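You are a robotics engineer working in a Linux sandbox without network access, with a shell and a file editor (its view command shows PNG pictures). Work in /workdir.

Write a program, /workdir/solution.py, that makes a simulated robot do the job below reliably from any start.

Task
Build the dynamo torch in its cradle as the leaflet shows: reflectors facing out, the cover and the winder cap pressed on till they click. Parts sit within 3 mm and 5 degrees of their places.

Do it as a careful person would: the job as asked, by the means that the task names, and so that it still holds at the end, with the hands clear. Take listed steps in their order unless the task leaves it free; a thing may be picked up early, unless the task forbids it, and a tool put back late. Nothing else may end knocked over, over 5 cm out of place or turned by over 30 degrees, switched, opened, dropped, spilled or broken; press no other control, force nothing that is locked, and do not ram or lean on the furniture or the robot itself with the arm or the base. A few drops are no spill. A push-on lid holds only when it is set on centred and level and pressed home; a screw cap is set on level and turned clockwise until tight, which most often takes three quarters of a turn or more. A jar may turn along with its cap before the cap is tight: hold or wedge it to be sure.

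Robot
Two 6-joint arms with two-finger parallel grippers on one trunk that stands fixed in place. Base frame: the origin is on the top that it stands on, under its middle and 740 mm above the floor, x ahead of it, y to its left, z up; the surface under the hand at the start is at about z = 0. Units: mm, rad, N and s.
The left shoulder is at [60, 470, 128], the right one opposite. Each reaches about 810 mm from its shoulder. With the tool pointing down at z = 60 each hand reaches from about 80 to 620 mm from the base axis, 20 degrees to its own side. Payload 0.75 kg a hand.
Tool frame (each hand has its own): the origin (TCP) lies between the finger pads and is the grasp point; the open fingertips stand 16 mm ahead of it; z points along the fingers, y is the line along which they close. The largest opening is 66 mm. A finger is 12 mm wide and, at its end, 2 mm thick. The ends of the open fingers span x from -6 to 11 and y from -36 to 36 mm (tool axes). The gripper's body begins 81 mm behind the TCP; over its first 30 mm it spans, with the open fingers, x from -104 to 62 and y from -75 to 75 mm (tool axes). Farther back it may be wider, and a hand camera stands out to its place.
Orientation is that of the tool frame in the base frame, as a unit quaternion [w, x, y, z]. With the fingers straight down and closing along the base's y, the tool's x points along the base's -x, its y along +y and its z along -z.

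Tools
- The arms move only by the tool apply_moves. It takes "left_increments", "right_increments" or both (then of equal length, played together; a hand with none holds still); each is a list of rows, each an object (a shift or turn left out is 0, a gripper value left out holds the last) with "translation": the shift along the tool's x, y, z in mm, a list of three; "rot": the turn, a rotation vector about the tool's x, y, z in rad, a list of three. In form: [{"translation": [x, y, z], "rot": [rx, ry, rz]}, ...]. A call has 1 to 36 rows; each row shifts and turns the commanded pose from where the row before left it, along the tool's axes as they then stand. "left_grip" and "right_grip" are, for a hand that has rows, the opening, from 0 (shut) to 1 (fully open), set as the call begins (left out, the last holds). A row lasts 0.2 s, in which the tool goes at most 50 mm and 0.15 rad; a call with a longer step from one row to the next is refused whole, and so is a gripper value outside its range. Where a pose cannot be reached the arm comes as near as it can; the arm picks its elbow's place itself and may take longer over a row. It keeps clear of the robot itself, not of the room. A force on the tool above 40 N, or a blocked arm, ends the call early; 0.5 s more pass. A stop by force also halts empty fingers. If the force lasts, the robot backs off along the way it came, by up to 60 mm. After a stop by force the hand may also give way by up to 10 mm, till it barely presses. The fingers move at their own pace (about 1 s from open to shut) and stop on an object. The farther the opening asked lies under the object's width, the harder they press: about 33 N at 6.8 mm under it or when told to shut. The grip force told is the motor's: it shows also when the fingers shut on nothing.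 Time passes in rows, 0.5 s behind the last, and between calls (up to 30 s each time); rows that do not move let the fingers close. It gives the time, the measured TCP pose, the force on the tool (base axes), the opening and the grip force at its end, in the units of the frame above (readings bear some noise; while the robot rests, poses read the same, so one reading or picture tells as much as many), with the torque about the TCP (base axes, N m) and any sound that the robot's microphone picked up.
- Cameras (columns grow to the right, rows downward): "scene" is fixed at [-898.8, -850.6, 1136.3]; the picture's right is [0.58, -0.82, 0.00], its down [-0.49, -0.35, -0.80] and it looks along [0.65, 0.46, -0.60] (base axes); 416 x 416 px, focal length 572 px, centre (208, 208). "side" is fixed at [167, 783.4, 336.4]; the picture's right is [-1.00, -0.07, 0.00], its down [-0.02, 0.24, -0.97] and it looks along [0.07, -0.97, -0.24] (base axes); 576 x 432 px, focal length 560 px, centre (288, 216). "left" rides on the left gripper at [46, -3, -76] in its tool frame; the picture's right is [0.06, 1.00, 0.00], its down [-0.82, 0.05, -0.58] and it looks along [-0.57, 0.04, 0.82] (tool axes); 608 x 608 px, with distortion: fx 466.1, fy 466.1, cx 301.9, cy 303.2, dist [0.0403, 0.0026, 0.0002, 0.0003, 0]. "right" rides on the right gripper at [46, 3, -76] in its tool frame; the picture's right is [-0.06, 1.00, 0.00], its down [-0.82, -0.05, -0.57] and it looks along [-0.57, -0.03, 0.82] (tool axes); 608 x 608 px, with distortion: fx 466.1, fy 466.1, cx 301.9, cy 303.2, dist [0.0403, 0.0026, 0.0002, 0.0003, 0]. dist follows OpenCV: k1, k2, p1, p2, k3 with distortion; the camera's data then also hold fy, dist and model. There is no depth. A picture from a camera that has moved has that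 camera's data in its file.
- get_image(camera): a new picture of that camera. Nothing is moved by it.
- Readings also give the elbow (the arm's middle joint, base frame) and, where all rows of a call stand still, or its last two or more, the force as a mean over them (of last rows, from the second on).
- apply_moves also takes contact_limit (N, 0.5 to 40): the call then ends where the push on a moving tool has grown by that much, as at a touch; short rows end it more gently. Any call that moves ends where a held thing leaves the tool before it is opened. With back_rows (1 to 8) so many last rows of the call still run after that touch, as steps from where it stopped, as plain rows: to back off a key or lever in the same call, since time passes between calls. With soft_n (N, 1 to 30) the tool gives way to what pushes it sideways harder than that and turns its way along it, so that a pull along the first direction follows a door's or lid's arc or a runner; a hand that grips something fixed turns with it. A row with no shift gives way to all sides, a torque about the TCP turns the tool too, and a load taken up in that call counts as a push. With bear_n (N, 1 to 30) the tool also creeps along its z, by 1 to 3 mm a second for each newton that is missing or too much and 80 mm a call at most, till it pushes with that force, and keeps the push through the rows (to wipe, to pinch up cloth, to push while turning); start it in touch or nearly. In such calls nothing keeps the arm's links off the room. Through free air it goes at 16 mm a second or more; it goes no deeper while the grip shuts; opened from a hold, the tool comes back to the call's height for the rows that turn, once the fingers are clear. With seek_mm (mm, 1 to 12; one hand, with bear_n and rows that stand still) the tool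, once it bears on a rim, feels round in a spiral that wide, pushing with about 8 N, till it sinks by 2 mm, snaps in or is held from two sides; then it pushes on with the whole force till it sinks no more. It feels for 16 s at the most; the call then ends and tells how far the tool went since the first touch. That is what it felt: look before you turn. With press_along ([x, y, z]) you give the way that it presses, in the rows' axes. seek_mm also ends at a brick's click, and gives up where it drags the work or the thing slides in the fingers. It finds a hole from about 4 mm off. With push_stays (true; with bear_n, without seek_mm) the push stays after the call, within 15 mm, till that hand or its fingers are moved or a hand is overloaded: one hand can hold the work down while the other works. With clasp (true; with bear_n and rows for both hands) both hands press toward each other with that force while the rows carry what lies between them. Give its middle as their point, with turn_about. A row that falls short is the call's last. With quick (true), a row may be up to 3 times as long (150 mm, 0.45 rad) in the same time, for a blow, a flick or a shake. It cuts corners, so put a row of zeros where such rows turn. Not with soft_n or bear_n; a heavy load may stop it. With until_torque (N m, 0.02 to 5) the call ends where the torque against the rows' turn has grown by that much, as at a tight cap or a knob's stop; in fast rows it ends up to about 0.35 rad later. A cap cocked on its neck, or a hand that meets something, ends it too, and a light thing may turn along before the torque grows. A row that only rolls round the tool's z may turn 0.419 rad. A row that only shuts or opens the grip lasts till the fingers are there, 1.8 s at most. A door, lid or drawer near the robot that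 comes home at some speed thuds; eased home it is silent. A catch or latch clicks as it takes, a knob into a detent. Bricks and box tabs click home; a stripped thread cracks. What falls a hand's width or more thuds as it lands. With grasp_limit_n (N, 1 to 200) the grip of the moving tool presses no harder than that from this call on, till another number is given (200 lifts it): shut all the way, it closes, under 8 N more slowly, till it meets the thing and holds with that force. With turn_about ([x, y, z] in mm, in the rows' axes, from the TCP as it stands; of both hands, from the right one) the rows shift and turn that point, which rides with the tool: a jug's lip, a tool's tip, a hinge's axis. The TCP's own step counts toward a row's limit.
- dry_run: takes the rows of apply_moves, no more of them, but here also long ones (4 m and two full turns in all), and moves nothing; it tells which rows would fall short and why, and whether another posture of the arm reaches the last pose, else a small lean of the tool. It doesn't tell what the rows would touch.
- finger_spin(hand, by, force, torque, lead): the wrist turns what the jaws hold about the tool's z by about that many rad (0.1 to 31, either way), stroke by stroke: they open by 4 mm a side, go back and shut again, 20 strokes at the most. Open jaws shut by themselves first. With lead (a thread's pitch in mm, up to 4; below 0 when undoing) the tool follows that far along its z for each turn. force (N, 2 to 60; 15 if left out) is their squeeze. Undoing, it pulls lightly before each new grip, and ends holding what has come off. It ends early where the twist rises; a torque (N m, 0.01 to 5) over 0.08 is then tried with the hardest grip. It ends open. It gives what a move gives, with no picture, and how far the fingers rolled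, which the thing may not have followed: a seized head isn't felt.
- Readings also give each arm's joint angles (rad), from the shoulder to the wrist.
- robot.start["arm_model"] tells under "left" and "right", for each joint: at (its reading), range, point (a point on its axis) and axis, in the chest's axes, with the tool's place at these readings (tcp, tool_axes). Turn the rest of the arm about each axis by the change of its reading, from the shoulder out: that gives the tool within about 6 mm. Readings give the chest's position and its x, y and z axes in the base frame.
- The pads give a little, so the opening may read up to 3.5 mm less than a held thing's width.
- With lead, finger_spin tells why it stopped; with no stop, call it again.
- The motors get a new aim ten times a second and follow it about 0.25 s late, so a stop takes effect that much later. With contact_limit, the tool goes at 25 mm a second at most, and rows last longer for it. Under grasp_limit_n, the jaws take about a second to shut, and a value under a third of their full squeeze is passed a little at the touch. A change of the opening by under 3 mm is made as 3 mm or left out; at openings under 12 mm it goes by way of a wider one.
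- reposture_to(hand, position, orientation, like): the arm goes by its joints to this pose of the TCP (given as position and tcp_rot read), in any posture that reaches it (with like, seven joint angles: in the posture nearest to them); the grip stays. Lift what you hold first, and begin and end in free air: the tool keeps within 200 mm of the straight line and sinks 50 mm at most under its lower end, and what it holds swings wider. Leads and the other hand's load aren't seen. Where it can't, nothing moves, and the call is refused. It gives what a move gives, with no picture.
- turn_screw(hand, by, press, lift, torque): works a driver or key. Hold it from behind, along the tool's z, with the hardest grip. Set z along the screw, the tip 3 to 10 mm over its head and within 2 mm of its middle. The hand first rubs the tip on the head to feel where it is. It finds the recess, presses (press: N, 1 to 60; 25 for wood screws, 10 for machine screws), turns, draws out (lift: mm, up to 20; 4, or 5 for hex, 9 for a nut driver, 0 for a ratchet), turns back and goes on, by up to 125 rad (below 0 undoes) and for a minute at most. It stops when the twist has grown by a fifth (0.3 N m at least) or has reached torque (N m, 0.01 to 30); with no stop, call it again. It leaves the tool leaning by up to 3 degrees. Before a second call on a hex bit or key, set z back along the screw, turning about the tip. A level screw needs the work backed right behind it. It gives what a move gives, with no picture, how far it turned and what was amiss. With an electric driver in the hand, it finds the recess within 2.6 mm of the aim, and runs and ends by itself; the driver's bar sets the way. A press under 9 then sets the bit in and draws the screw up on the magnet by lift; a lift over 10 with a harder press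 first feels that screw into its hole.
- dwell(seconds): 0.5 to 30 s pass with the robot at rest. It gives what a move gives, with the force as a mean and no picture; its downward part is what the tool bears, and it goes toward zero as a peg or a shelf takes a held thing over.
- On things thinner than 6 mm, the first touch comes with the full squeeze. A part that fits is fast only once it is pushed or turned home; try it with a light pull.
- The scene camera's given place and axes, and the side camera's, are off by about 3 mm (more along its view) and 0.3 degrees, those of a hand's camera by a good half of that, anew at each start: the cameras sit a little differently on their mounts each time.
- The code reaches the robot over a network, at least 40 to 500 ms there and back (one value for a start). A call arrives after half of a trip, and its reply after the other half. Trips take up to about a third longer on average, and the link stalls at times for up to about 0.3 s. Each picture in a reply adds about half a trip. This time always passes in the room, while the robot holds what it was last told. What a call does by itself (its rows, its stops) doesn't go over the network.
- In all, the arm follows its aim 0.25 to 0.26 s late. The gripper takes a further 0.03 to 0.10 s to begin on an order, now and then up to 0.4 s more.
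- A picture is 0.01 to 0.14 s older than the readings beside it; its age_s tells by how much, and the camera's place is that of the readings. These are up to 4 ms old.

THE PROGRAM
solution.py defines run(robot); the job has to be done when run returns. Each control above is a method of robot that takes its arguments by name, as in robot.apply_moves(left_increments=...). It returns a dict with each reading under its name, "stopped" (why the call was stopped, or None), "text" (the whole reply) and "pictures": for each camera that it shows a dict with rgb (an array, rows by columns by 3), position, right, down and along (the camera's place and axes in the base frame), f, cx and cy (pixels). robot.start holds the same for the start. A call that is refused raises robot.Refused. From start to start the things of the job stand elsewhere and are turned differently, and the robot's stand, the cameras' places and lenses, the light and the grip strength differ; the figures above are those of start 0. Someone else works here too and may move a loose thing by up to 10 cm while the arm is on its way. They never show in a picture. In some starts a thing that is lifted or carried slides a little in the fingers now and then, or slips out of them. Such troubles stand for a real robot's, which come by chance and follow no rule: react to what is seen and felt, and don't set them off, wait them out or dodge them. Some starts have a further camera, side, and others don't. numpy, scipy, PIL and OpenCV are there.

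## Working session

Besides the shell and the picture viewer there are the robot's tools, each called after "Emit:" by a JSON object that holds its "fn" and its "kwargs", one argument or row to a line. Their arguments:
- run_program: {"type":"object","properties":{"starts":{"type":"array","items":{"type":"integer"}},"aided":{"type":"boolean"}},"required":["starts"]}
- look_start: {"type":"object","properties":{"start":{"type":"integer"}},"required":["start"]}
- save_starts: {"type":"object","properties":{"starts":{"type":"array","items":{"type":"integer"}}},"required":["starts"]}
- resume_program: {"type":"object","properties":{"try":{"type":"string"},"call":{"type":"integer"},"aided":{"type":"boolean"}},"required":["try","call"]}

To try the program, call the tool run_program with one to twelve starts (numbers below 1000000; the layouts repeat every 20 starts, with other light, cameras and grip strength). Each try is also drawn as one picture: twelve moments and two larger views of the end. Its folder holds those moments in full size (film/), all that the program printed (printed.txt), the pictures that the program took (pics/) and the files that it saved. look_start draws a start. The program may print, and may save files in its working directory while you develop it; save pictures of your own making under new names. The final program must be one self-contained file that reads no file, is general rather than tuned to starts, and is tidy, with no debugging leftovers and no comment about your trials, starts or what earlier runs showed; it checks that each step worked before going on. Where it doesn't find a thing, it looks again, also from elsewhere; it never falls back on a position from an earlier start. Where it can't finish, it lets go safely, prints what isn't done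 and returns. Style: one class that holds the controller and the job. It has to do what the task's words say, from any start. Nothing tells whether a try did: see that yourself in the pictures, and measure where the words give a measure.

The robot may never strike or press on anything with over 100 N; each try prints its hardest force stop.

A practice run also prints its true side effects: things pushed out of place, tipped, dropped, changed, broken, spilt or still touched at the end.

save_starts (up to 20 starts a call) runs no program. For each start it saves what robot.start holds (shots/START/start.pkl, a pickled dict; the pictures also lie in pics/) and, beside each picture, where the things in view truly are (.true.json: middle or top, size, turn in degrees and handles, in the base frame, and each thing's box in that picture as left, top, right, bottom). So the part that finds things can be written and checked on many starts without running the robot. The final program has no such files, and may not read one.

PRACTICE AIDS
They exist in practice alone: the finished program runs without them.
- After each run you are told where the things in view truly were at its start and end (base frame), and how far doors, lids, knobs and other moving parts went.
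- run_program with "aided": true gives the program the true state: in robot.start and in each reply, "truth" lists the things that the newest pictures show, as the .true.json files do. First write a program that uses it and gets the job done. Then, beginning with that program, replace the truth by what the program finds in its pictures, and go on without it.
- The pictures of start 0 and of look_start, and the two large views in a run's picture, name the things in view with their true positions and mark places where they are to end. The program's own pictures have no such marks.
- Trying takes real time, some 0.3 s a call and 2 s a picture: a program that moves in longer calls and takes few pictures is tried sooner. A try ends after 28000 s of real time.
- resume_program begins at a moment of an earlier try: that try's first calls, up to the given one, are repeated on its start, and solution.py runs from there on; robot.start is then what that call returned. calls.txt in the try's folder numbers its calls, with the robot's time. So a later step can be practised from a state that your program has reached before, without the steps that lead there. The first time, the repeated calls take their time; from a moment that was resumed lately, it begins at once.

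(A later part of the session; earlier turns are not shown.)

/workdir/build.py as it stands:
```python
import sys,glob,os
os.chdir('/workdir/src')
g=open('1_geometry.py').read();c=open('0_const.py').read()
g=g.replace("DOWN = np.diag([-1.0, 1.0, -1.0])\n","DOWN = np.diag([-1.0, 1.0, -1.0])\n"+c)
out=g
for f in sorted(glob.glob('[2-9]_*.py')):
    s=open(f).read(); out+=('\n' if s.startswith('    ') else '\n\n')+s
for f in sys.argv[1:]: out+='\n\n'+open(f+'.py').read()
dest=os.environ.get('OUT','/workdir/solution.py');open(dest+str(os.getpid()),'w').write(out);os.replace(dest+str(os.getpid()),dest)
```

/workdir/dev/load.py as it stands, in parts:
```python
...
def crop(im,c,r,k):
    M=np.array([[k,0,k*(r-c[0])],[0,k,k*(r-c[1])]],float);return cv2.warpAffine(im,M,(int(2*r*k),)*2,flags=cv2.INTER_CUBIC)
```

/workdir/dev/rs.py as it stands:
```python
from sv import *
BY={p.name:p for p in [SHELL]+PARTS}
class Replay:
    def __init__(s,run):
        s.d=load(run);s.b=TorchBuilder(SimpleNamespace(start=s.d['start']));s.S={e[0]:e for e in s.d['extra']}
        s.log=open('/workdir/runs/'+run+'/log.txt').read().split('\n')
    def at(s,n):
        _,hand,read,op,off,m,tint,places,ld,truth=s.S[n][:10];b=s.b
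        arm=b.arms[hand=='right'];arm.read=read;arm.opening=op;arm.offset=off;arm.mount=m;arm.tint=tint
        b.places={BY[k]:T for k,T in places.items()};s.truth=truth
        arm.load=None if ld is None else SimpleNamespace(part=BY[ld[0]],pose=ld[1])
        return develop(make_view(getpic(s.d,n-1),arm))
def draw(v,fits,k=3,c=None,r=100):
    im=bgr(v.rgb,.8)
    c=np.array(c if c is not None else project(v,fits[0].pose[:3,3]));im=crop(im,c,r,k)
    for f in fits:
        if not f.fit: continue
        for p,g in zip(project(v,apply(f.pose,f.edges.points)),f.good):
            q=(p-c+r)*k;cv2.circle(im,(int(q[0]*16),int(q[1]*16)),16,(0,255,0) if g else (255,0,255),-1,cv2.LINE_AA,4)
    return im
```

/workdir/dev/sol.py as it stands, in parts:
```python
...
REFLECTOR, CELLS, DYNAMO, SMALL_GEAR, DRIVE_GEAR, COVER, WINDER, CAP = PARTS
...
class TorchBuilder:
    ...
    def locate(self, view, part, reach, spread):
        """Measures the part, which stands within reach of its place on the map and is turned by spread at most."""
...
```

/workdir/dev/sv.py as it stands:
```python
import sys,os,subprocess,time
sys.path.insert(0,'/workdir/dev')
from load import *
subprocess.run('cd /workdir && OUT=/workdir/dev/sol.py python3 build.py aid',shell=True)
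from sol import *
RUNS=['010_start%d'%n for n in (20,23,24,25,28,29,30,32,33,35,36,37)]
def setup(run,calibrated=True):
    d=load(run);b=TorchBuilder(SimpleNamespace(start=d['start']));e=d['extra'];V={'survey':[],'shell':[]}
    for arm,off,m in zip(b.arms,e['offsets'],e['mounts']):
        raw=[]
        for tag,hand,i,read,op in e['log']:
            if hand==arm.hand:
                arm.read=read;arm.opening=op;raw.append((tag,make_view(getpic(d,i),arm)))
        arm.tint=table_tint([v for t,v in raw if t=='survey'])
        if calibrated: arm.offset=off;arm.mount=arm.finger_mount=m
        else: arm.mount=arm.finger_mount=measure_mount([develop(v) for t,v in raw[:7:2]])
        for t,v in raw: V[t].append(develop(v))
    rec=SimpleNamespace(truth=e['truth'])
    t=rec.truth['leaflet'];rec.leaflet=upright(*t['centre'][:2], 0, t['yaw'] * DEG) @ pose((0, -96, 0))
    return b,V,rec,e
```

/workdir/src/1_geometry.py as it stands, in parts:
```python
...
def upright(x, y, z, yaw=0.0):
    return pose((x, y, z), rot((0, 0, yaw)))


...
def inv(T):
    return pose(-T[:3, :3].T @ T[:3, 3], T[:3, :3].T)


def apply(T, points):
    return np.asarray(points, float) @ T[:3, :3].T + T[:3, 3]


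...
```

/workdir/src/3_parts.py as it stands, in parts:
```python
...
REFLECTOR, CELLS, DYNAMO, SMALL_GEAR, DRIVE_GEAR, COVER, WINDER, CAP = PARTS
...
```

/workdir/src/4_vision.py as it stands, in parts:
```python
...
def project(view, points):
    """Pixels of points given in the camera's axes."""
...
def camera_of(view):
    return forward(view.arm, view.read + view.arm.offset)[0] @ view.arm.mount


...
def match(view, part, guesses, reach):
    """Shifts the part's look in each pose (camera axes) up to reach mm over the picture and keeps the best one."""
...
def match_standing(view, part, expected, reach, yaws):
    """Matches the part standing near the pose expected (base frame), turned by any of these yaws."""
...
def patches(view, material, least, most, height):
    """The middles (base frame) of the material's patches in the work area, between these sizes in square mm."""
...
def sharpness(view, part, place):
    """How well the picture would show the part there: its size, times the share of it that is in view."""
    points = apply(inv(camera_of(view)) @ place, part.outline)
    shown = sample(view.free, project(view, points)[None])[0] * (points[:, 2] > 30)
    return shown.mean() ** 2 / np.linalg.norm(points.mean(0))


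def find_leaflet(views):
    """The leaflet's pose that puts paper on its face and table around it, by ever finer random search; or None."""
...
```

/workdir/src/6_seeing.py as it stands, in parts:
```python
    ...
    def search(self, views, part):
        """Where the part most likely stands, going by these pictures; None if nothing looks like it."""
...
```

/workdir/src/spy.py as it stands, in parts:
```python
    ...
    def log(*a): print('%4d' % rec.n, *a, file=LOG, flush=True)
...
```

Emit:
{"fn": "run_program", "kwargs": {
  "starts": [654140,724985,883387,968130,556791,31412,882173,489254],
  "aided": true
}}

```text
start 654140: the program ran to its end; ended at 1038 s after 701 calls; force stops 0; side effects: none; picture: runs/026_start654140/film.png
truly, at the start (base frame, mm): reflector block middle [156.0, -56.0, 13.0], turned 57.0 degrees; cell pack middle [148.0, 153.0, 11.0], turned -131.0 degrees; dynamo middle [217.0, 82.0, 9.0], turned -51.0 degrees; small gear middle [369.0, -18.0, 7.0], turned -53.0 degrees; drive gear middle [343.0, -113.0, 15.0], turned -167.0 degrees; torch winder middle [60.0, -270.0, 13.0], turned 55.0 degrees; torch cover middle [279.0, -331.0, 13.0], turned -87.0 degrees; winder cap middle [158.0, 12.0, 6.0], turned 164.0 degrees; insulating tape middle [657.0, 413.0, 10.0], turned -103.0 degrees; parts bin middle [421.0, -641.0, 63.0], turned -13.0 degrees; torch shell middle [256.0, -50.0, 29.0], turned -103.0 degrees
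truly, at the end (base frame, mm): reflector block middle [268.0, 1.0, 29.0], turned -103.0 degrees; cell pack middle [263.0, -21.0, 27.0], turned -103.0 degrees; dynamo middle [257.0, -45.0, 25.0], turned -67.0 degrees; small gear middle [253.0, -65.0, 36.0], turned 175.0 degrees; drive gear middle [247.0, -93.0, 52.0], turned -13.0 degrees; torch winder middle [252.0, -70.0, 62.0], turned -103.0 degrees; torch cover middle [256.0, -51.0, 35.0], turned -103.0 degrees; winder cap middle [247.0, -93.0, 67.0], turned 62.0 degrees; parts bin middle [421.0, -641.0, 63.0], turned -13.0 degrees; insulating tape middle [657.0, 413.0, 10.0], turned -103.0 degrees; torch shell middle [256.0, -51.0, 29.0], turned -103.0 degrees
faults {'cell pack': 'hover', 'dynamo': 'lift', 'cover': 'way'}
DROP cell pack from [269.06 -20.71  43.53] in shell axes [-30.65   0.7   43.53]
Setback: the left arm was stopped: the cell pack is not in the fingers.
DROP dynamo from [222.21  81.38  18.74] in shell axes [-120.27  -67.02   18.74]
Setback: the left arm was stopped: the dynamo is not in the fingers.
DROP cover from [ 295.97 -297.68   98.91] in shell axes [234.04  86.58  98.91]
Setback: the right arm was stopped: the cover is not in the fingers.
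Setback: the cover does not go into its place.
The torch is built.
time 1038.0 701 fitted 8

start 724985: the program ran to its end; ended at 1799 s after 1199 calls; force stops 0; side effects: none; picture: runs/026_start724985/film.png
truly, at the start (base frame, mm): reflector block middle [287.0, 344.0, 13.0], turned 123.0 degrees; cell pack middle [351.0, 244.0, 11.0], turned -130.0 degrees; dynamo middle [470.0, 77.0, 9.0], turned 50.0 degrees; small gear middle [192.0, 92.0, 7.0], turned -104.0 degrees; drive gear middle [459.0, 170.0, 15.0], turned -97.0 degrees; torch winder middle [492.0, -86.0, 13.0], turned -127.0 degrees; torch cover middle [495.0, -268.0, 13.0], turned 165.0 degrees; winder cap middle [392.0, -73.0, 6.0], turned 174.0 degrees; torch shell middle [360.0, 63.0, 29.0], turned -80.0 degrees; leaflet middle [636.0, 160.0, 133.0], turned -78.0 degrees
truly, at the end (base frame, mm): reflector block middle [350.0, 115.0, 29.0], turned -80.0 degrees; cell pack middle [331.0, 215.0, 9.0], turned 162.0 degrees; dynamo middle [470.0, 77.0, 9.0], turned 50.0 degrees; small gear middle [192.0, 92.0, 7.0], turned -104.0 degrees; drive gear middle [459.0, 170.0, 15.0], turned -97.0 degrees; torch winder middle [492.0, -86.0, 13.0], turned -127.0 degrees; torch cover middle [495.0, -268.0, 13.0], turned 165.0 degrees; winder cap middle [392.0, -73.0, 6.0], turned 174.0 degrees; insulating tape middle [553.0, 645.0, 10.0], turned -80.0 degrees; torch shell middle [359.0, 62.0, 29.0], turned -80.0 degrees
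faults {'cell pack': 'way', 'dynamo': 'way', 'small gear': 'way', 'cover': 'way', 'winder cap': 'lift'}
DROP cell pack from [360.69 151.97  69.88] in shell axes [-81.61  14.14  69.88]
Setback: the left arm was stopped: the cell pack is not in the fingers.
Setback: the cell pack cannot be made out.
Setback: the cell pack cannot be made out.
Setback: the cell pack cannot be made out.
Setback: the cell pack cannot be made out.
Setback: the cell pack cannot be made out.
Setback: the cell pack cannot be made out.
Setback: the cell pack cannot be made out.
Setback: the cell pack cannot be made out.
Setback: the cell pack cannot be made out.
Not fitted: cell pack, dynamo, small gear, drive gear, cover, winder, winder cap.
time 1798.8 1199 fitted 1

start 883387: the program ran to its end; ended at 665 s after 463 calls; force stops 0; side effects: none; picture: runs/026_start883387/film.png
truly, at the start (base frame, mm): reflector block middle [347.0, 214.0, 13.0], turned 8.0 degrees; cell pack middle [76.0, 95.0, 11.0], turned -35.0 degrees; dynamo middle [276.0, 190.0, 9.0], turned 148.0 degrees; small gear middle [99.0, -4.0, 7.0], turned 42.0 degrees; drive gear middle [347.0, 9.0, 15.0], turned 109.0 degrees; torch winder middle [366.0, -306.0, 13.0], turned -59.0 degrees; torch cover middle [29.0, -154.0, 13.0], turned -26.0 degrees; leaflet middle [494.0, 25.0, 133.0], turned -92.0 degrees; torch shell middle [216.0, 0.0, 29.0], turned -92.0 degrees
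truly, at the end (base frame, mm): reflector block middle [218.0, 54.0, 29.0], turned -92.0 degrees; cell pack middle [217.0, 31.0, 27.0], turned 88.0 degrees; dynamo middle [216.0, 6.0, 25.0], turned -127.0 degrees; small gear middle [215.0, -15.0, 36.0], turned -51.0 degrees; drive gear middle [214.0, -43.0, 52.0], turned -92.0 degrees; torch winder middle [214.0, -19.0, 62.0], turned -92.0 degrees; torch cover middle [216.0, 0.0, 35.0], turned -92.0 degrees; parts bin middle [489.0, -549.0, 63.0], turned -2.0 degrees; insulating tape middle [522.0, 530.0, 10.0], turned -92.0 degrees
faults {'dynamo': 'way', 'cover': 'way', 'winder cap': 'hover'}
DROP dynamo from [274.28 189.73  53.72] in shell axes [-192.94   54.47   53.72]
Setback: the left arm was stopped: the dynamo is not in the fingers.
   STOPPED 294 apply_moves stopped in row 6 (right hand): the held thing left the tool; the commanded pose is now the measured one
Setback: the right arm was stopped: the cover is not in the fingers.
DROP winder cap from [213.57 -44.8   90.57] in shell axes [43.17  0.21 90.57]
Setback: the right arm was stopped: the winder cap is not in the fingers.
Setback: the fingers have no good hold of the winder cap.
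Setback: the winder cap is not where it was.
Setback: the winder cap is not where it was.
Setback: the winder cap is not where it was.
Setback: the winder cap is not where it was.
Setback: the winder cap is not where it was.
Setback: the winder cap is not where it was.
Setback: the winder cap is not where it was.
Setback: the winder cap is not where it was.
Setback: the winder cap is not where it was.
Not fitted: winder cap.
time 665.0 463 fitted 7

start 968130: the program ran to its end; ended at 803 s after 546 calls; force stops 0; side effects: none; picture: runs/026_start968130/film.png
truly, at the start (base frame, mm): reflector block middle [480.0, 44.0, 13.0], turned -47.0 degrees; cell pack middle [198.0, 119.0, 11.0], turned -102.0 degrees; dynamo middle [493.0, -45.0, 9.0], turned -133.0 degrees; small gear middle [304.0, 429.0, 7.0], turned 27.0 degrees; drive gear middle [151.0, -142.0, 15.0], turned -37.0 degrees; torch winder middle [439.0, -232.0, 13.0], turned 79.0 degrees; torch cover middle [338.0, -139.0, 13.0], turned 120.0 degrees; winder cap middle [218.0, 64.0, 6.0], turned 36.0 degrees; torch shell middle [368.0, 70.0, 29.0], turned -93.0 degrees; parts bin middle [627.0, -486.0, 63.0], turned -3.0 degrees; leaflet middle [644.0, 68.0, 133.0], turned -89.0 degrees
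truly, at the end (base frame, mm): reflector block middle [371.0, 123.0, 29.0], turned -94.0 degrees; cell pack middle [370.0, 101.0, 27.0], turned 87.0 degrees; dynamo middle [369.0, 75.0, 25.0], turned -46.0 degrees; small gear middle [367.0, 55.0, 36.0], turned 110.0 degrees; drive gear middle [366.0, 27.0, 52.0], turned 86.0 degrees; torch winder middle [367.0, 51.0, 62.0], turned -94.0 degrees; torch cover middle [368.0, 69.0, 35.0], turned -94.0 degrees; winder cap middle [366.0, 27.0, 67.0], turned 121.0 degrees; parts bin middle [627.0, -486.0, 63.0], turned -3.0 degrees; torch shell middle [368.0, 69.0, 29.0], turned -93.0 degrees
faults {'cell pack': 'way'}
DROP cell pack from [318.21  95.49  50.27] in shell axes [-24.8  -53.04  50.27]
Setback: the left arm was stopped: the cell pack is not in the fingers.
Setback: the cell pack is not where it was.
The torch is built.
time 802.8 546 fitted 8

start 556791: the program ran to its end; ended at 1802 s after 1169 calls; force stops 0; side effects: none; picture: runs/026_start556791/film.png
truly, at the start (base frame, mm): reflector block middle [289.0, 165.0, 13.0], turned -40.0 degrees; cell pack middle [186.0, 214.0, 11.0], turned -86.0 degrees; dynamo middle [237.0, -5.0, 9.0], turned -97.0 degrees; small gear middle [138.0, 100.0, 7.0], turned -60.0 degrees; drive gear middle [201.0, -134.0, 15.0], turned 77.0 degrees; torch winder middle [165.0, -283.0, 13.0], turned -116.0 degrees; torch cover middle [394.0, -300.0, 13.0], turned 137.0 degrees; winder cap middle [219.0, -269.0, 6.0], turned -112.0 degrees; torch shell middle [316.0, -59.0, 29.0], turned -95.0 degrees; leaflet middle [557.0, 31.0, 133.0], turned -81.0 degrees
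truly, at the end (base frame, mm): reflector block middle [288.0, 101.0, 11.0], turned -131.0 degrees; cell pack middle [186.0, 214.0, 11.0], turned -86.0 degrees; dynamo middle [237.0, -5.0, 9.0], turned -97.0 degrees; small gear middle [138.0, 100.0, 7.0], turned -60.0 degrees; drive gear middle [201.0, -134.0, 15.0], turned 77.0 degrees; torch winder middle [165.0, -283.0, 13.0], turned -116.0 degrees; torch cover middle [394.0, -300.0, 13.0], turned 137.0 degrees; winder cap middle [219.0, -269.0, 6.0], turned -112.0 degrees; parts bin middle [553.0, -624.0, 63.0], turned -5.0 degrees; torch shell middle [316.0, -59.0, 29.0], turned -95.0 degrees
faults {'reflector block': 'way', 'cell pack': 'way', 'dynamo': 'hover'}
DROP reflector block from [310.8  117.08  53.85] in shell axes [-177.14  -26.48   53.85]
Setback: the left arm was stopped: the reflector block is not in the fingers.
Setback: the reflector block cannot be made out.
Setback: the reflector block cannot be made out.
Setback: the reflector block cannot be made out.
Setback: the reflector block cannot be made out.
Setback: the reflector block cannot be made out.
Setback: the reflector block cannot be made out.
Setback: the reflector block cannot be made out.
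Setback: the reflector block cannot be made out.
Setback: the reflector block cannot be made out.
Not fitted: reflector block, cell pack, dynamo, small gear, drive gear, cover, winder, winder cap.
time 1801.9 1169 fitted 0

start 31412: the program ran to its end; ended at 2185 s after 1168 calls; force stops 0; side effects: none; picture: runs/026_start31412/film.png
truly, at the start (base frame, mm): reflector block middle [256.0, 235.0, 13.0], turned -3.0 degrees; cell pack middle [61.0, 168.0, 11.0], turned -140.0 degrees; dynamo middle [334.0, 191.0, 9.0], turned 10.0 degrees; small gear middle [295.0, 414.0, 7.0], turned 40.0 degrees; drive gear middle [163.0, -65.0, 15.0], turned 129.0 degrees; torch winder middle [68.0, -252.0, 13.0], turned -139.0 degrees; torch cover middle [330.0, -233.0, 13.0], turned 78.0 degrees; winder cap middle [201.0, -156.0, 6.0], turned 23.0 degrees; leaflet middle [471.0, 259.0, 133.0], turned -86.0 degrees; torch shell middle [214.0, 100.0, 29.0], turned -83.0 degrees
truly, at the end (base frame, mm): reflector block middle [238.0, 239.0, 11.0], turned -13.0 degrees; cell pack middle [61.0, 168.0, 11.0], turned -140.0 degrees; dynamo middle [334.0, 191.0, 9.0], turned 10.0 degrees; small gear middle [295.0, 414.0, 7.0], turned 40.0 degrees; drive gear middle [163.0, -65.0, 15.0], turned 129.0 degrees; torch winder middle [68.0, -252.0, 13.0], turned -139.0 degrees; torch cover middle [330.0, -233.0, 13.0], turned 78.0 degrees; winder cap middle [201.0, -156.0, 6.0], turned 23.0 degrees; leaflet middle [471.0, 259.0, 133.0], turned -86.0 degrees; parts bin middle [568.0, -400.0, 63.0], turned 7.0 degrees; insulating tape middle [436.0, 672.0, 10.0], turned -83.0 degrees; torch shell middle [214.0, 100.0, 29.0], turned -83.0 degrees
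faults {'reflector block': 'lift', 'small gear': 'hover', 'drive gear': 'way'}
DROP reflector block from [253.09 237.13  18.06] in shell axes [-128.9    60.42   18.06]
Setback: the left arm was stopped: the reflector block is not in the fingers.
Setback: the reflector block cannot be made out.
Setback: the reflector block cannot be made out.
Setback: the reflector block cannot be made out.
Setback: the reflector block cannot be made out.
Setback: the reflector block cannot be made out.
Setback: the reflector block cannot be made out.
Setback: the reflector block cannot be made out.
Setback: the reflector block cannot be made out.
Setback: the reflector block cannot be made out.
Not fitted: reflector block, cell pack, dynamo, small gear, drive gear, cover, winder, winder cap.
time 2185.1 1168 fitted 0

start 882173: the program ran to its end; ended at 489 s after 286 calls; force stops 0; side effects: none; picture: runs/026_start882173/film.png
truly, at the start (base frame, mm): reflector block middle [171.0, 377.0, 13.0], turned 6.0 degrees; cell pack middle [126.0, 98.0, 11.0], turned 154.0 degrees; dynamo middle [-3.0, 168.0, 9.0], turned -162.0 degrees; small gear middle [149.0, 22.0, 7.0], turned -45.0 degrees; drive gear middle [341.0, 15.0, 15.0], turned -9.0 degrees; torch winder middle [118.0, -89.0, 13.0], turned -168.0 degrees; torch cover middle [314.0, -212.0, 13.0], turned -110.0 degrees; winder cap middle [308.0, 116.0, 6.0], turned -127.0 degrees; torch shell middle [251.0, -12.0, 29.0], turned -79.0 degrees; leaflet middle [530.0, 23.0, 133.0], turned -77.0 degrees; insulating tape middle [433.0, 574.0, 10.0], turned -79.0 degrees
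truly, at the end (base frame, mm): reflector block middle [171.0, 395.0, 13.0], turned -3.0 degrees; cell pack middle [126.0, 98.0, 11.0], turned 154.0 degrees; dynamo middle [-3.0, 168.0, 9.0], turned -162.0 degrees; small gear middle [149.0, 22.0, 7.0], turned -45.0 degrees; drive gear middle [341.0, 15.0, 15.0], turned -9.0 degrees; torch winder middle [118.0, -89.0, 13.0], turned -168.0 degrees; torch cover middle [314.0, -212.0, 13.0], turned -110.0 degrees; winder cap middle [308.0, 116.0, 6.0], turned -127.0 degrees; parts bin middle [639.0, -487.0, 63.0], turned 11.0 degrees
faults {'reflector block': 'lift', 'cell pack': 'way', 'cover': 'lift', 'winder cap': 'hover'}
Setback: the reflector block cannot be made out.
DROP reflector block from [175.97 377.28  19.96] in shell axes [-397.11   -2.76   19.96]
Setback: the left arm was stopped: the reflector block is not in the fingers.
Setback: no arm can bring the reflector block to its place.
Setback: no arm can bring the reflector block to its place.
Setback: no arm can bring the reflector block to its place.
Setback: no arm can bring the reflector block to its place.
Setback: no arm can bring the reflector block to its place.
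Setback: no arm can bring the reflector block to its place.
Setback: no arm can bring the reflector block to its place.
Setback: no arm can bring the reflector block to its place.
Not fitted: reflector block, cell pack, dynamo, small gear, drive gear, cover, winder, winder cap.
time 488.6 286 fitted 0

start 489254: the program ran to its end; ended at 723 s after 489 calls; force stops 0; side effects: none; picture: runs/026_start489254/film.png
truly, at the start (base frame, mm): reflector block middle [205.0, 141.0, 13.0], turned 132.0 degrees; cell pack middle [316.0, 344.0, 11.0], turned -40.0 degrees; dynamo middle [442.0, 244.0, 9.0], turned 83.0 degrees; small gear middle [405.0, 330.0, 7.0], turned 114.0 degrees; drive gear middle [446.0, 29.0, 15.0], turned -48.0 degrees; torch winder middle [112.0, -7.0, 13.0], turned -115.0 degrees; torch cover middle [369.0, -226.0, 13.0], turned -121.0 degrees; winder cap middle [207.0, 260.0, 6.0], turned 64.0 degrees; torch shell middle [348.0, 128.0, 29.0], turned -83.0 degrees; leaflet middle [587.0, 259.0, 133.0], turned -81.0 degrees
truly, at the end (base frame, mm): reflector block middle [342.0, 181.0, 29.0], turned -83.0 degrees; cell pack middle [345.0, 158.0, 27.0], turned -82.0 degrees; dynamo middle [348.0, 133.0, 25.0], turned 91.0 degrees; small gear middle [350.0, 113.0, 36.0], turned 152.0 degrees; drive gear middle [354.0, 85.0, 52.0], turned 97.0 degrees; torch winder middle [351.0, 108.0, 62.0], turned -83.0 degrees; torch cover middle [348.0, 128.0, 35.0], turned -83.0 degrees; winder cap middle [354.0, 85.0, 67.0], turned 163.0 degrees; leaflet middle [587.0, 259.0, 133.0], turned -81.0 degrees; torch shell middle [348.0, 128.0, 29.0], turned -82.0 degrees
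faults {'reflector block': 'hover', 'drive gear': 'lift'}
DROP reflector block from [336.59 179.11  48.01] in shell axes [-52.55  -2.24  48.01]
Setback: the left arm was stopped: the reflector block is not in the fingers.
DROP drive gear from [441.35  28.49  16.18] in shell axes [110.19  82.47  16.18]
Setback: the left arm was stopped: the drive gear is not in the fingers.
The torch is built.
time 722.9 489 fitted 8
```

```bash
cd /workdir; head -32 runs/026_start882173/log.txt | cut -c1-170; echo; grep -A40 'DROP cover' runs/026_start654140/log.txt | cut -c1-150 | head -22; grep -A22 'does not go into' runs/026_start654140/log.txt | cut -c1-150; echo; grep -B6 -A8 'STOPPED' runs/026_start883387/log.txt | cut -c1-150
```

```text
   0 !! faults {'reflector block': 'lift', 'cell pack': 'way', 'cover': 'lift', 'winder cap': 'hover'}
  46 find shell 14 [244.68   6.08] -75 T [251.0, -12.0, 29.0] y-79.0 t0
  61 learn right 7 [-0.75  0.06  0.18  0.89 -0.05  1.13]
  79 learn left 6 [ 0.29  0.34 -0.17 -0.18 -0.8   1.35]
  79 find cover 24 [ 312.57 -214.91] -105 T [314.0, -212.0, 13.0] y-110.0 t0
  79 find winder 24 [ 94.85 -95.97] -165 T [118.0, -89.0, 13.0] y-168.0 t0
 123 find reflector block 38 [110.27 -93.32] -75 T [171.0, 377.0, 13.0] y6.0 t0
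 123 find drive gear 38 [341.91  14.6 ] 0 T [341.0, 15.0, 15.0] y-9.0 t0
 123 find cell pack 38 [128.26  97.32] 150 T [126.0, 98.0, 11.0] y154.0 t0
 123 find small gear 38 [149.71  21.52] 0 T [149.0, 22.0, 7.0] y-45.0 t0
 123 find dynamo 38 [ -2.06 169.94] 0 T [-3.0, 168.0, 9.0] y-162.0 t0
 123 find winder cap 38 [308.88 115.06] 0 T [308.0, 116.0, 6.0] y-127.0 t0
 126 locate reflector block False suits 0.47 fit 0.31 n 60 [0. 0. 0. 0.] [110.27 -93.32   0.  ] -75 T [171.0, 377.0, 13.0] y6.0 t0
 132 find reflector block 3 [105.06 -87.48] 105 T [171.0, 377.0, 13.0] y6.0 t0
 135 locate reflector block False suits 0.56 fit 0.38 n 62 [0. 0. 0. 0.] [105.06 -87.48   0.  ] 105 T [171.0, 377.0, 13.0] y6.0 t0
 187 find reflector block 14 [111.86 -92.83] -75 T [171.0, 377.0, 13.0] y6.0 t0
 190 locate reflector block False suits 0.52 fit 0.35 n 78 [0. 0. 0. 0.] [111.86 -92.83   0.  ] -75 T [171.0, 377.0, 13.0] y6.0 t0
 242 find reflector block 14 [174.94 376.61] 15 T [171.0, 377.0, 13.0] y6.0 t0
 242 !! Setback: the reflector block cannot be made out.
 247 locate reflector block True suits 0.92 fit 0.82 n 173 [-0.23  0.93  0.92 -9.2 ] [174.48 377.45   0.92] 6 T [171.0, 377.0, 13.0] y6.0 t0
 247 == plan reflector block left gap 17 hold 1 lean 25 [220. 340.]
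 250 locate reflector block True suits 0.95 fit 0.96 n 151 [ 0.59 -0.28 -0.18  0.07] [175.09 377.23   0.75] 6 T [171.0, 377.0, 13.0] y6.0 t0
 252 locate reflector block True suits 0.95 fit 0.97 n 153 [-0.11 -0.26 -0.19 -0.02] [175.01 376.97   0.56] 6 T [171.0, 377.0, 13.0] y6.0 t0
 257    load fit 0.99 n 95 of 15 [-2.63  0.8  27.45] [ 20.26 -19.17 -88.49] open 19.9
 258 !! DROP reflector block from [175.97 377.28  19.96] in shell axes [-397.11   -2.76   19.96]
 260 !! Setback: the left arm was stopped: the reflector block is not in the fingers.
 263 locate reflector block True suits 0.90 fit 0.80 n 169 [  0.17  17.36   1.04 -10.02] [174.19 394.35   1.04] -4 T [171.0, 395.0, 13.0] y-3.0 t0
 263 !! Setback: no arm can bring the reflector block to its place.
 266 locate reflector block True suits 0.88 fit 0.81 n 170 [-0.07 -0.1  -0.36 -0.01] [174.12 394.25   0.68] -4 T [171.0, 395.0, 13.0] y-3.0 t0
 266 !! Setback: no arm can bring the reflector block to its place.
 269 locate reflector block True suits 0.89 fit 0.84 n 176 [-0.04  0.01  0.14 -0.02] [174.08 394.26   0.82] -4 T [171.0, 395.0, 13.0] y-3.0 t0
 269 !! Setback: no arm can bring the reflector block to its place.

 292 !! DROP cover from [ 295.97 -297.68   98.91] in shell axes [234.04  86.58  98.91]
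 293       heard thud
 294 !! Setback: the right arm was stopped: the cover is not in the fingers.
 297 locate cover True suits 0.90 fit 0.62 n 79 [-16.19 -41.3   -1.49 165.98] [ 261.56 -257.26   -1.49] 75 T [248.0, -290.0, 13.0] y-105.0 t0
 297 == plan cover right gap 18 hold 0 lean 0 
 300 locate cover True suits 0.86 fit 0.45 n 70 [ 0.05 -0.19  0.45  0.03] [ 261.76 -257.25   -1.05] 75 T [248.0, -290.0, 13.0] y-105.0 t0
 302 locate cover True suits 0.86 fit 0.45 n 70 [ 0.07 -0.2   0.22  0.06] [ 261.97 -257.24   -0.83] 75 T [248.0, -290.0, 13.0] y-105.0 t0
 307    load fit 0.40 n 53 of 54 [ 1.6   0.   22.75] [ 0. -0.  0.] open 55.0
 311    load fit 0.32 n 41 of 43 [ 1.6   0.   22.75] [ 0. -0.  0.] open 55.0
 311    seat fit 0.00 n 0 [0. 0. 0.]
 323    lower [0. 0.] from [-0.02  0.63 23.81] to [-0.74 -0.09  8.7 ] 
 324    load fit 0.15 n 19 of 43 [ 1.6   0.   22.75] [ 0. -0.  0.] open 55.0
 329    lower [0.75 0.  ] from [ 0.63 -0.15 10.94] to [0.05 0.1  8.69] 
 330    load fit 0.14 n 17 of 43 [ 1.6   0.   22.75] [ 0. -0.  0.] open 55.0
 335    lower [-1.25  0.  ] from [-1.21  0.21 11.69] to [-2.66  0.2   8.4 ] 
 336    load fit 0.17 n 21 of 43 [ 1.6   0.   22.75] [ 0. -0.  0.] open 55.0
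 341    lower [-0.75  0.25] from [-0.83 -0.33 10.83] to [-1.42  0.26  8.49] 
 342    load fit 0.15 n 19 of 43 [ 1.6   0.   22.75] [ 0. -0.  0.] open 55.0
 352    lower [1.5 0. ] from [ 0.71 -0.5  12.08] to [-0.01 -0.65  9.  ] 
 353    load fit 0.13 n 17 of 43 [ 1.6   0.   22.75] [ 0. -0.  0.] open 55.0
 357    lower [-0.75 -0.75] from [-0.26 -0.45 12.16] to [-0.83 -0.25  8.67] 
 358    load fit 0.15 n 19 of 43 [ 1.6   0.   22.75] [ 0. -0.  0.] open 55.0
 490 !! Setback: the cover does not go into its place.
 494    load fit 0.18 n 25 of 43 [ 1.6   0.   22.75] [ 0. -0.  0.] open 55.0
 501    lower [0 0] from [0.43 1.07 5.82] to [ 0.16  0.72 -3.41] 
 502    load fit 0.37 n 47 of 43 [ 1.6   0.   22.75] [ 0. -0.  0.] open 55.0
 508 locate cover True suits 0.85 fit 0.44 n 103 [ -34.16    0.88   -1.42 -178.71] [ 65.9  -98.45  -1.42] -179 T [60.0, -98.0, 13.0] y180.0 t0
 508 == plan cover right gap 10 hold 0 lean 0 
 511 locate cover True suits 0.90 fit 0.84 n 131 [ 0.03  0.92 -0.13 -1.23] [ 65.89 -99.37  -1.55] -180 T [60.0, -98.0, 13.0] y180.0 t0
 513 locate cover True suits 0.92 fit 0.85 n 132 [-0.48  0.05  0.42  0.02] [ 66.36 -99.42  -1.13] -180 T [60.0, -98.0, 13.0] y180.0 t0
 518    load fit 0.56 n 72 of 15 [ 1.36  0.12 21.04] [ 0.02 -0.68  0.25] open 55.0
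 523    load fit 0.65 n 84 of 4 [ 1.35 -0.03 20.68] [-0.02  0.22  0.08] open 55.0
 523    seat fit 0.00 n 0 [0. 0. 0.]
 532    lower [0. 0.] from [-0.54  0.58 25.01] to [-0.24  0.07  0.72] 
 533    load fit 0.76 n 91 of 4 [ 1.76  0.   20.54] [-0.04  0.18  0.07] open 55.0
 540       heard snap
 541    press True seated 8 sank 1.1 F [2.4, 6.4, 31.0]
 547 locate winder True suits 0.87 fit 0.64 n 184 [-0.36 -1.77 -0.97 -4.59] [  80.2  -251.57   -0.97] 55 T [60.0, -270.0, 13.0] y55.0 t0
 547 == plan winder right gap 18 hold 0 lean 0 
 550 locate winder True suits 0.98 fit 0.85 n 127 [-0.94 -0.28  0.91  0.22] [  79.9  -252.5    -0.06] 56 T [60.0, -270.0, 13.0] y55.0 t0
 552 locate winder True suits 0.98 fit 0.83 n 126 [-0.17  0.24  0.14 -0.04] [  79.6  -252.5     0.09] 56 T [60.0, -270.0, 13.0] y55.0 t0
 557    load fit 0.80 n 105 of 15 [ 2.05 -0.11 17.83] [-0.01  1.09 -0.  ] open 18.0
 561    load fit 0.58 n 75 of 4 [ 2.3  -0.02 16.83] [ 0.03  1.57 -0.16] open 18.0
 561    seat fit 0.99 n 112 [-0.07 -0.27 -0.12]
 568    lower [0. 0.] from [ 0.6   0.12 15.08] to [-1.18  0.2  11.65] 

 278    seated drive gear fit 0.66 n 159 [-0.61 -0.19 -0.47  0.   -0.07 -0.5 ] T [214.0, -43.0, 52.0] y-92.0 t0 True
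 281 locate cover True suits 0.93 fit 0.88 n 219 [ 0.54 -2.54 -1.89  4.46] [  28.84 -156.97   -1.89] -26 T [29.0, -154.0, 13.0] y-26.0 t0
 281 == plan cover right gap 18 hold 0 lean 0 
 284 locate cover True suits 0.94 fit 0.93 n 145 [-0.32  0.59  0.43  0.02] [  28.8  -156.31   -1.45] -26 T [29.0, -154.0, 13.0] y-26.0 t0
 286 locate cover True suits 0.93 fit 0.93 n 147 [ 0.04 -0.29 -0.12  0.02] [  28.72 -156.58   -1.58] -25 T [29.0, -154.0, 13.0] y-26.0 t0
 291    load fit 0.83 n 109 of 15 [ 1.14  0.02 21.38] [ 0.1  -0.6   0.37] open 54.9
 294 !!    STOPPED 294 apply_moves stopped in row 6 (right hand): the held thing left the tool; the commanded pose is now the measured one
 294 !! Setback: the right arm was stopped: the cover is not in the fingers.
 297 locate cover False suits 0.61 fit 0.04 n 11 [0. 0. 0. 0.] [  69.74 -151.95    0.  ] -33 T [12.0, -176.0, 13.0] y-29.0 t0
 303 find cover 3 [  10.43 -177.19] -30 T [12.0, -176.0, 13.0] y-29.0 t0
 306 locate cover True suits 0.92 fit 0.84 n 215 [ 1.88 -0.13 -1.69  1.23] [  12.   -178.25   -1.69] -29 T [12.0, -176.0, 13.0] y-29.0 t0
 306 == plan cover right gap 18 hold 0 lean 0 
 309 locate cover True suits 0.94 fit 0.94 n 149 [ 0.1   0.37 -0.03  0.05] [  12.26 -177.97   -1.72] -29 T [12.0, -176.0, 13.0] y-29.0 t0
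 311 locate cover True suits 0.92 fit 0.94 n 148 [-0.14 -0.17  0.16  0.04] [  12.05 -178.05   -1.56] -29 T [12.0, -176.0, 13.0] y-29.0 t0
 316    load fit 0.74 n 96 of 15 [ 2.28 -0.12 20.52] [ 0.02 -0.47 -0.05] open 54.9
```

```bash
cd /workdir && cat > dev/st5.py <<'E'
import sys,glob,re,numpy as np
np.set_printoptions(precision=2,suppress=True,linewidth=200)
D={};F=[];L={}
for f in sorted(sum([glob.glob('/workdir/runs/'+a+'/log.txt') for a in sys.argv[1:]],[])):
    k=9;run=f.split('/')[-2];first=False
    for l in open(f):
        if '== plan' in l: k=0;first=True;name=re.search(r'plan (.*) (left|right) ',l)[1]
        if '!!' in l: k=9
        m=re.match(r'\s*(\d+) find (.*?) (\d+) \[(.*?)\] (-?\d+) T \[(.*?)\]',l)
        if m:
            e=np.linalg.norm(np.array(m[4].split(),float)-np.array(m[6].split(','),float)[:2])
            if e>(35 if m[2] in('winder','shell') else 15) or int(m[3])>27: print('find',run,m[1],m[2],m[3],'err %d'%e)
        m=re.match(r'\s*(\d+)\s+load fit ([\d.]+) n (\d+) of',l)
        if m: L.setdefault((name,first),[]).append(float(m[2]));first=False
        m=re.match(r'\s*(\d+) locate (.*) (True|False) suits ([\d.]+) fit ([\d.]+) n (\d+) \[(.*?)\]',l)
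        if m:
            k+=1
            if m[3]=='True': D.setdefault((m[2],'pick' if k<=2 else 'insp'),[]).append((float(m[4]),float(m[5]),int(m[6]),np.hypot(*np.array(m[7].split(),float)[:2])))
            else: F.append((run,m[1],m[2],m[4],m[5]))
for k in sorted(D): v=np.array(D[k]);print('%-16s'%k[0],k[1],len(v),'suits',np.sort(v[:,0])[:3],'fit',np.sort(v[:,1])[:6],np.median(v[:,1]),'n',np.sort(v[:,2])[:2],'shift',np.sort(v[:,3])[-4:])
for k in sorted(L): print(k,np.sort(L[k])[:5])
print([f for f in F if not f[0].startswith('026')])
E
python3 dev/st5.py '019_*' '02*'
```

```text
find 020_start125 79 cover 24 err 15
find 020_start128 46 shell 14 err 35
find 021_start242 81 cover 24 err 15
find 026_start724985 46 shell 14 err 39
find 026_start882173 123 reflector block 38 err 474
find 026_start882173 123 drive gear 38 err 0
find 026_start882173 123 cell pack 38 err 2
find 026_start882173 123 small gear 38 err 0
find 026_start882173 123 dynamo 38 err 2
find 026_start882173 123 winder cap 38 err 1
find 026_start882173 132 reflector block 3 err 469
find 026_start882173 187 reflector block 14 err 473
find 026_start968130 168 cell pack 3 err 28
find 026_start968130 183 cell pack 3 err 31
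cell pack        insp 71 suits [0.73 0.73 0.74] fit [0.6  0.61 0.62 0.62 0.62 0.63] 0.81 n [90. 90.] shift [2.32 2.62 4.02 5.43]
cell pack        pick 138 suits [0.7  0.71 0.71] fit [0.54 0.61 0.68 0.7  0.71 0.71] 0.84 n [77. 85.] shift [1.82 1.84 1.85 2.85]
cover            insp 82 suits [0.85 0.87 0.88] fit [0.43 0.44 0.45 0.45 0.46 0.48] 0.895 n [ 79. 103.] shift [ 8.48 17.91 34.17 44.36]
cover            pick 164 suits [0.86 0.86 0.86] fit [0.45 0.45 0.73 0.73 0.74 0.75] 0.84 n [70. 70.] shift [2.43 2.64 2.84 3.83]
drive gear       insp 75 suits [0.88 0.89 0.91] fit [0.67 0.68 0.68 0.69 0.7  0.7 ] 0.75 n [169. 170.] shift [3.   3.04 3.07 3.22]
drive gear       pick 148 suits [0.8  0.82 0.91] fit [0.62 0.62 0.64 0.64 0.64 0.64] 0.72 n [150. 153.] shift [2.62 2.66 2.85 3.59]
dynamo           insp 66 suits [0.51 0.66 0.66] fit [0.69 0.7  0.71 0.72 0.72 0.73] 0.78 n [65. 70.] shift [2.03 2.7  3.41 8.14]
dynamo           pick 131 suits [0.76 0.76 0.76] fit [0.6  0.61 0.62 0.64 0.65 0.65] 0.72 n [58. 62.] shift [1.68 2.16 2.16 2.32]
reflector block  insp 84 suits [0.65 0.65 0.65] fit [0.8  0.81 0.81 0.81 0.82 0.82] 0.885 n [142. 143.] shift [ 2.81  2.93  3.54 17.36]
reflector block  pick 145 suits [0.66 0.67 0.67] fit [0.69 0.71 0.72 0.73 0.74 0.75] 0.94 n [128. 129.] shift [2.32 2.84 2.88 8.29]
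small gear       insp 65 suits [0.83 0.85 0.89] fit [0.73 0.73 0.74 0.74 0.74 0.76] 0.82 n [90. 91.] shift [2.47 2.6  2.76 2.99]
small gear       pick 126 suits [0.86 0.87 0.89] fit [0.57 0.57 0.57 0.59 0.59 0.6 ] 0.7 n [68. 70.] shift [1.57 1.85 1.99 2.18]
winder           insp 79 suits [0.86 0.87 0.87] fit [0.61 0.63 0.63 0.64 0.64 0.65] 0.78 n [152. 152.] shift [4.62 4.97 5.07 5.3 ]
winder           pick 154 suits [0.86 0.86 0.87] fit [0.55 0.58 0.59 0.6  0.61 0.61] 0.78 n [91. 91.] shift [1.96 2.72 2.95 3.83]
winder cap       insp 77 suits [0.86 0.91 0.92] fit [0.4  0.52 0.53 0.55 0.56 0.56] 0.97 n [20. 32.] shift [3.05 3.09 4.07 4.29]
winder cap       pick 135 suits [0.91 0.91 0.91] fit [0.76 0.79 0.81 0.83 0.84 0.87] 0.94 n [40. 40.] shift [2.23 2.27 2.35 2.92]
('cell pack', False) [0.56 0.57 0.58 0.61 0.62]
('cell pack', True) [0.68 0.72 0.78 0.79 0.8 ]
('cover', False) [0.13 0.13 0.13 0.13 0.13]
('cover', True) [0.4  0.56 0.57 0.59 0.61]
('drive gear', False) [0.53 0.54 0.55 0.56 0.57]
('drive gear', True) [0.69 0.69 0.7  0.7  0.71]
('dynamo', False) [0.59 0.62 0.67 0.67 0.68]
('dynamo', True) [0.75 0.76 0.78 0.79 0.8 ]
('reflector block', False) [0.82 0.82 0.83 0.84 0.84]
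('reflector block', True) [0.77 0.8  0.81 0.81 0.83]
('small gear', False) [0.44 0.44 0.47 0.49 0.49]
('small gear', True) [0.54 0.6  0.61 0.63 0.63]
('winder', False) [0.5  0.58 0.63 0.64 0.66]
('winder', True) [0.54 0.58 0.59 0.62 0.64]
('winder cap', False) [0.71 0.74 0.74 0.74 0.78]
('winder cap', True) [0.91 0.91 0.96 0.96 0.96]
[('019_start122', '312', 'winder', '0.00', '0.70'), ('019_start122', '315', 'winder', '0.39', '0.23'), ('020_start120', '156', 'dynamo', '0.01', '0.72'), ('020_start120', '159', 'dynamo', '0.02', '0.72'), ('020_start126', '115', 'reflector block', '0.02', '0.89'), ('020_start126', '120', 'reflector block', '0.37', '0.20'), ('022_start112', '182', 'small gear', '0.19', '0.87'), ('022_start112', '185', 'small gear', '0.18', '0.87'), ('022_start114', '119', 'cell pack', '0.01', '0.83'), ('022_start114', '122', 'cell pack', '0.01', '0.83'), ('023_start28902', '352', 'winder cap', '0.00', '0.94'), ('023_start28902', '355', 'winder cap', '0.45', '0.30'), ('023_start40523', '218', 'drive gear', '0.00', '0.68'), ('023_start40523', '221', 'drive gear', '0.00', '0.68'), ('023_start83227', '88', 'reflector block', '0.02', '0.87'), ('023_start83227', '91', 'reflector block', '0.03', '0.87'), ('024_start789075', '88', 'reflector block', '0.01', '0.81'), ('024_start789075', '91', 'reflector block', '0.08', '0.81'), ('025_start3160', '89', 'reflector block', '0.04', '0.96'), ('025_start3160', '92', 'reflector block', '0.06', '0.96'), ('025_start778822', '304', 'winder', '0.00', '0.73'), ('025_start778822', '307', 'winder', '0.15', '0.73'), ('025_start989226', '218', 'small gear', '0.18', '0.94'), ('025_start989226', '221', 'small gear', '0.33', '0.94')]
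```

```bash
cd /workdir/dev && cat > t8.py <<'E'
from rs import *
R=Replay('026_start882173');b=R.b
ns=[n for n in sorted(R.S) if n<=123];V=[R.at(n) for n in ns];R.at(126);b.leaflet=find_leaflet(V)
T=upright(174,377,0,.1);ims=[]
for n,v in zip(ns,V):
    s=sharpness(v,REFLECTOR,T)
    if s>0.0005:
        f=match_standing(v,REFLECTOR,T,25,np.arange(0,6.28,.26));P=patches(v,REFLECTOR.key,20,3*840,13)
        print(n,v.arm.hand,'%.4f'%s,f and '%.2f %.2f %.2f'%(f.score,f.seen,f.on_table),P[np.linalg.norm(P[:,:2]-(174,377),axis=1)<40])
        ims.append(crop(bgr(v.rgb,.8),project(v,apply(inv(camera_of(v))@T,REFLECTOR.middle)),130,1))
cv2.imwrite('../pics/t.png',np.hstack(ims[:5]))
E
python3 t8.py
```

```text
5 left 0.0026 0.25 1.00 0.01 [[170.98 382.3   13.  ]]
8 left 0.0014 0.19 0.65 0.02 [[173.45 370.34  13.  ]
 [165.51 390.99  13.  ]]
40 right 0.0014 -0.07 1.00 0.00 []
58 right 0.0017 0.47 1.00 0.65 []
82 left 0.0021 0.70 1.00 0.77 []
114 right 0.0018 0.59 1.00 0.80 []
117 right 0.0018 0.56 1.00 0.69 []
```

View /workdir/pics/t.png

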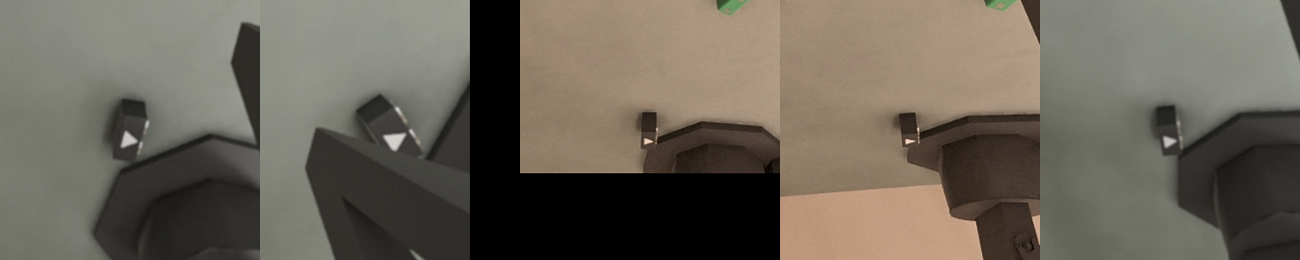

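```bash
cd /workdir && grep -H -E 'locate (cover|winder cap) True suits [0-9.]+ fit 0\.[45]' runs/019*/log.txt runs/02*/log.txt | cut -c6-190
```

```text
019_start139/log.txt: 305 locate cover True suits 0.93 fit 0.45 n 114 [-1.2   1.32 -1.41 -0.99] [198.97 -59.47  -1.41] -1 T [199.0, -60.0, 13.0] y0.0 t0
020_start125/log.txt: 246 locate cover True suits 0.93 fit 0.48 n 129 [ 3.59 -0.33 -0.15  2.01] [ 503.63 -257.71   -0.15] 167 T [495.0, -268.0, 13.0] y165.0 t0
020_start125/log.txt: 278 locate cover True suits 0.92 fit 0.46 n 113 [-0.17  0.26 -1.13 -1.04] [240.53 -59.3   -1.13] -1 T [235.0, -66.0, 13.0] y-1.0 t0
021_start137/log.txt: 294 locate cover True suits 0.93 fit 0.45 n 110 [-1.56  0.83 -0.67 -1.1 ] [239.31 -58.51  -0.67] -1 T [248.0, -60.0, 13.0] y0.0 t0
024_start61785/log.txt: 275 locate cover True suits 0.93 fit 0.43 n 106 [-0.5   0.03 -1.11 -0.77] [239.08 -59.66  -1.11] -1 T [234.0, -66.0, 13.0] y-1.0 t0
026_start654140/log.txt: 300 locate cover True suits 0.86 fit 0.45 n 70 [ 0.05 -0.19  0.45  0.03] [ 261.76 -257.25   -1.05] 75 T [248.0, -290.0, 13.0] y-105.0 t0
026_start654140/log.txt: 302 locate cover True suits 0.86 fit 0.45 n 70 [ 0.07 -0.2   0.22  0.06] [ 261.97 -257.24   -0.83] 75 T [248.0, -290.0, 13.0] y-105.0 t0
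026_start654140/log.txt: 508 locate cover True suits 0.85 fit 0.44 n 103 [ -34.16    0.88   -1.42 -178.71] [ 65.9  -98.45  -1.42] -179 T [60.0, -98.0, 13.0] y180.0 t0
026_start883387/log.txt: 410 locate winder cap True suits 0.86 fit 0.40 n 20 [-2.32 -0.3  -0.18 -0.  ] [ 317.72 -170.64   -0.18] 0 T [318.0, -169.0, 8.0] y146.0 t85
026_start883387/log.txt: 416 locate winder cap True suits 0.93 fit 0.55 n 34 [-0.23  0.17  0.36  0.  ] [ 317.49 -170.47    0.18] 0 T [318.0, -169.0, 8.0] y146.0 t85
026_start883387/log.txt: 422 locate winder cap True suits 0.93 fit 0.56 n 35 [-0.23 -0.24  0.23  0.  ] [ 317.26 -170.71    0.41] 0 T [318.0, -169.0, 8.0] y146.0 t85
026_start883387/log.txt: 428 locate winder cap True suits 0.93 fit 0.53 n 33 [-0.08  0.03 -0.1  -0.  ] [ 317.18 -170.67    0.31] 0 T [318.0, -169.0, 8.0] y146.0 t85
026_start883387/log.txt: 434 locate winder cap True suits 0.93 fit 0.58 n 36 [-0.25 -0.39  0.05  0.  ] [ 316.93 -171.06    0.36] 0 T [318.0, -169.0, 8.0] y146.0 t85
026_start883387/log.txt: 440 locate winder cap True suits 0.93 fit 0.52 n 32 [ 0.38  0.53 -0.07  0.  ] [ 317.31 -170.53    0.29] 0 T [318.0, -169.0, 8.0] y146.0 t85
026_start883387/log.txt: 452 locate winder cap True suits 0.93 fit 0.56 n 35 [-0.4   0.    0.04  0.  ] [ 317.16 -170.66    0.33] 0 T [318.0, -169.0, 8.0] y146.0 t85
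026_start883387/log.txt: 458 locate winder cap True suits 0.92 fit 0.56 n 35 [0.29 0.04 0.01 0.  ] [ 317.45 -170.61    0.33] 0 T [318.0, -169.0, 8.0] y146.0 t85
```

```bash
cd /workdir && python3 - <<'E'
s=open('build.py').read()
s=s.replace("dest=os","if 'aid' in sys.argv: out=out.replace('count=good.sum(),','count=good.sum(), edges=edges, good=good, normals=normals,')\ndest=os")
open('build.py','w').write(s)
E
cd dev && cat > t9.py <<'E'
from rs import *
import sol
F=[];r0=sol.refine
def rr(*a,**k): F.append(r0(*a,**k));return F[-1]
sol.refine=rr;ims=[]
for run,n in (('019_start139',305),('021_start137',294),('024_start61785',275),('026_start654140',297),('026_start654140',300),('026_start654140',508)):
    if not os.path.exists('../runs/'+run+'/rec.pkl'): continue
    R=Replay(run);v=R.at(n);ok=R.b.locate(v,COVER,*((10,.1) if n==300 else (25,np.pi)));f=F[-1]
    N=f.normals;print(run,n,ok,'%.2f'%f.fit,np.linalg.eigvals(np.linalg.solve(N.T@N,N[f.good].T@N[f.good])))
    ims.append(cv2.resize(draw(v,[f],1,(304,250),250),(400,400)))
cv2.imwrite('../pics/t.png',np.vstack([np.hstack(ims[:3]),np.hstack(ims[-3:])]))
R=Replay('026_start882173')
for n in sorted(R.S)[:14]+[82]:
    v=R.at(n);print(n,v.arm.hand,v.arm.tint,*[np.median(np.float32(v.colours[a:a+60,b:b+60]).reshape(-1,3),0)[:2]*100 for a,b in((60,100),(60,450),(250,280))])
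E
python3 t9.py
```

```text
021_start137 294 True 0.45 [0.8  0.35]
024_start61785 275 True 0.43 [0.79 0.34]
026_start654140 297 True 0.62 [0.14 0.7 ]
026_start654140 300 True 0.45 [0.6  0.09]
026_start654140 508 True 0.44 [0.74 0.35]
5 left [0. 0.] [-1.16 -9.33] [-2.   -7.63] [-1.49 -9.8 ]
8 left [0. 0.] [-1.79 -8.89] [-1.88 -8.44] [ -1.32 -10.79]
11 left [0. 0.] [-1.32 -8.84] [-1.75 -8.91] [ -1.66 -10.25]
14 left [0. 0.] [-2.16 -8.48] [-1.22 -9.56] [-1.79 -9.11]
17 left [0. 0.] [-2.2  -8.22] [-1.65 -8.37] [ 23.46 -31.71]
20 left [0. 0.] [-1.74 -8.3 ] [-0.72 -8.58] [-2.2  -8.22]
23 left [0. 0.] [-1.53 -9.17] [-2.01 -8.54] [-1.94 -8.19]
28 right [0. 0.] [ 16.18 -19.38] [ 17.05 -20.57] [ 16.14 -19.69]
31 right [0. 0.] [ 16.24 -19.86] [ 12.83 -13.87] [ 15.88 -19.97]
34 right [0. 0.] [ 16.32 -20.06] [ 25.73 -22.25] [ 16.82 -20.73]
37 right [0. 0.] [ 15.98 -19.42] [ 16.44 -20.1 ] [ 16.22 -20.74]
40 right [0. 0.] [ 12.66 -13.72] [ 16.2  -19.49] [ 28.74 -30.35]
43 right [0. 0.] [ 16.92 -20.35] [ 16.33 -19.9 ] [ 16.35 -19.67]
46 right [0. 0.] [ 16.64 -20.32] [ 16.31 -19.76] [ 16.36 -19.8 ]
82 left [-0.02 -0.09] [-0.09  0.05] [-0.58  0.33] [-0.41  0.08]
```

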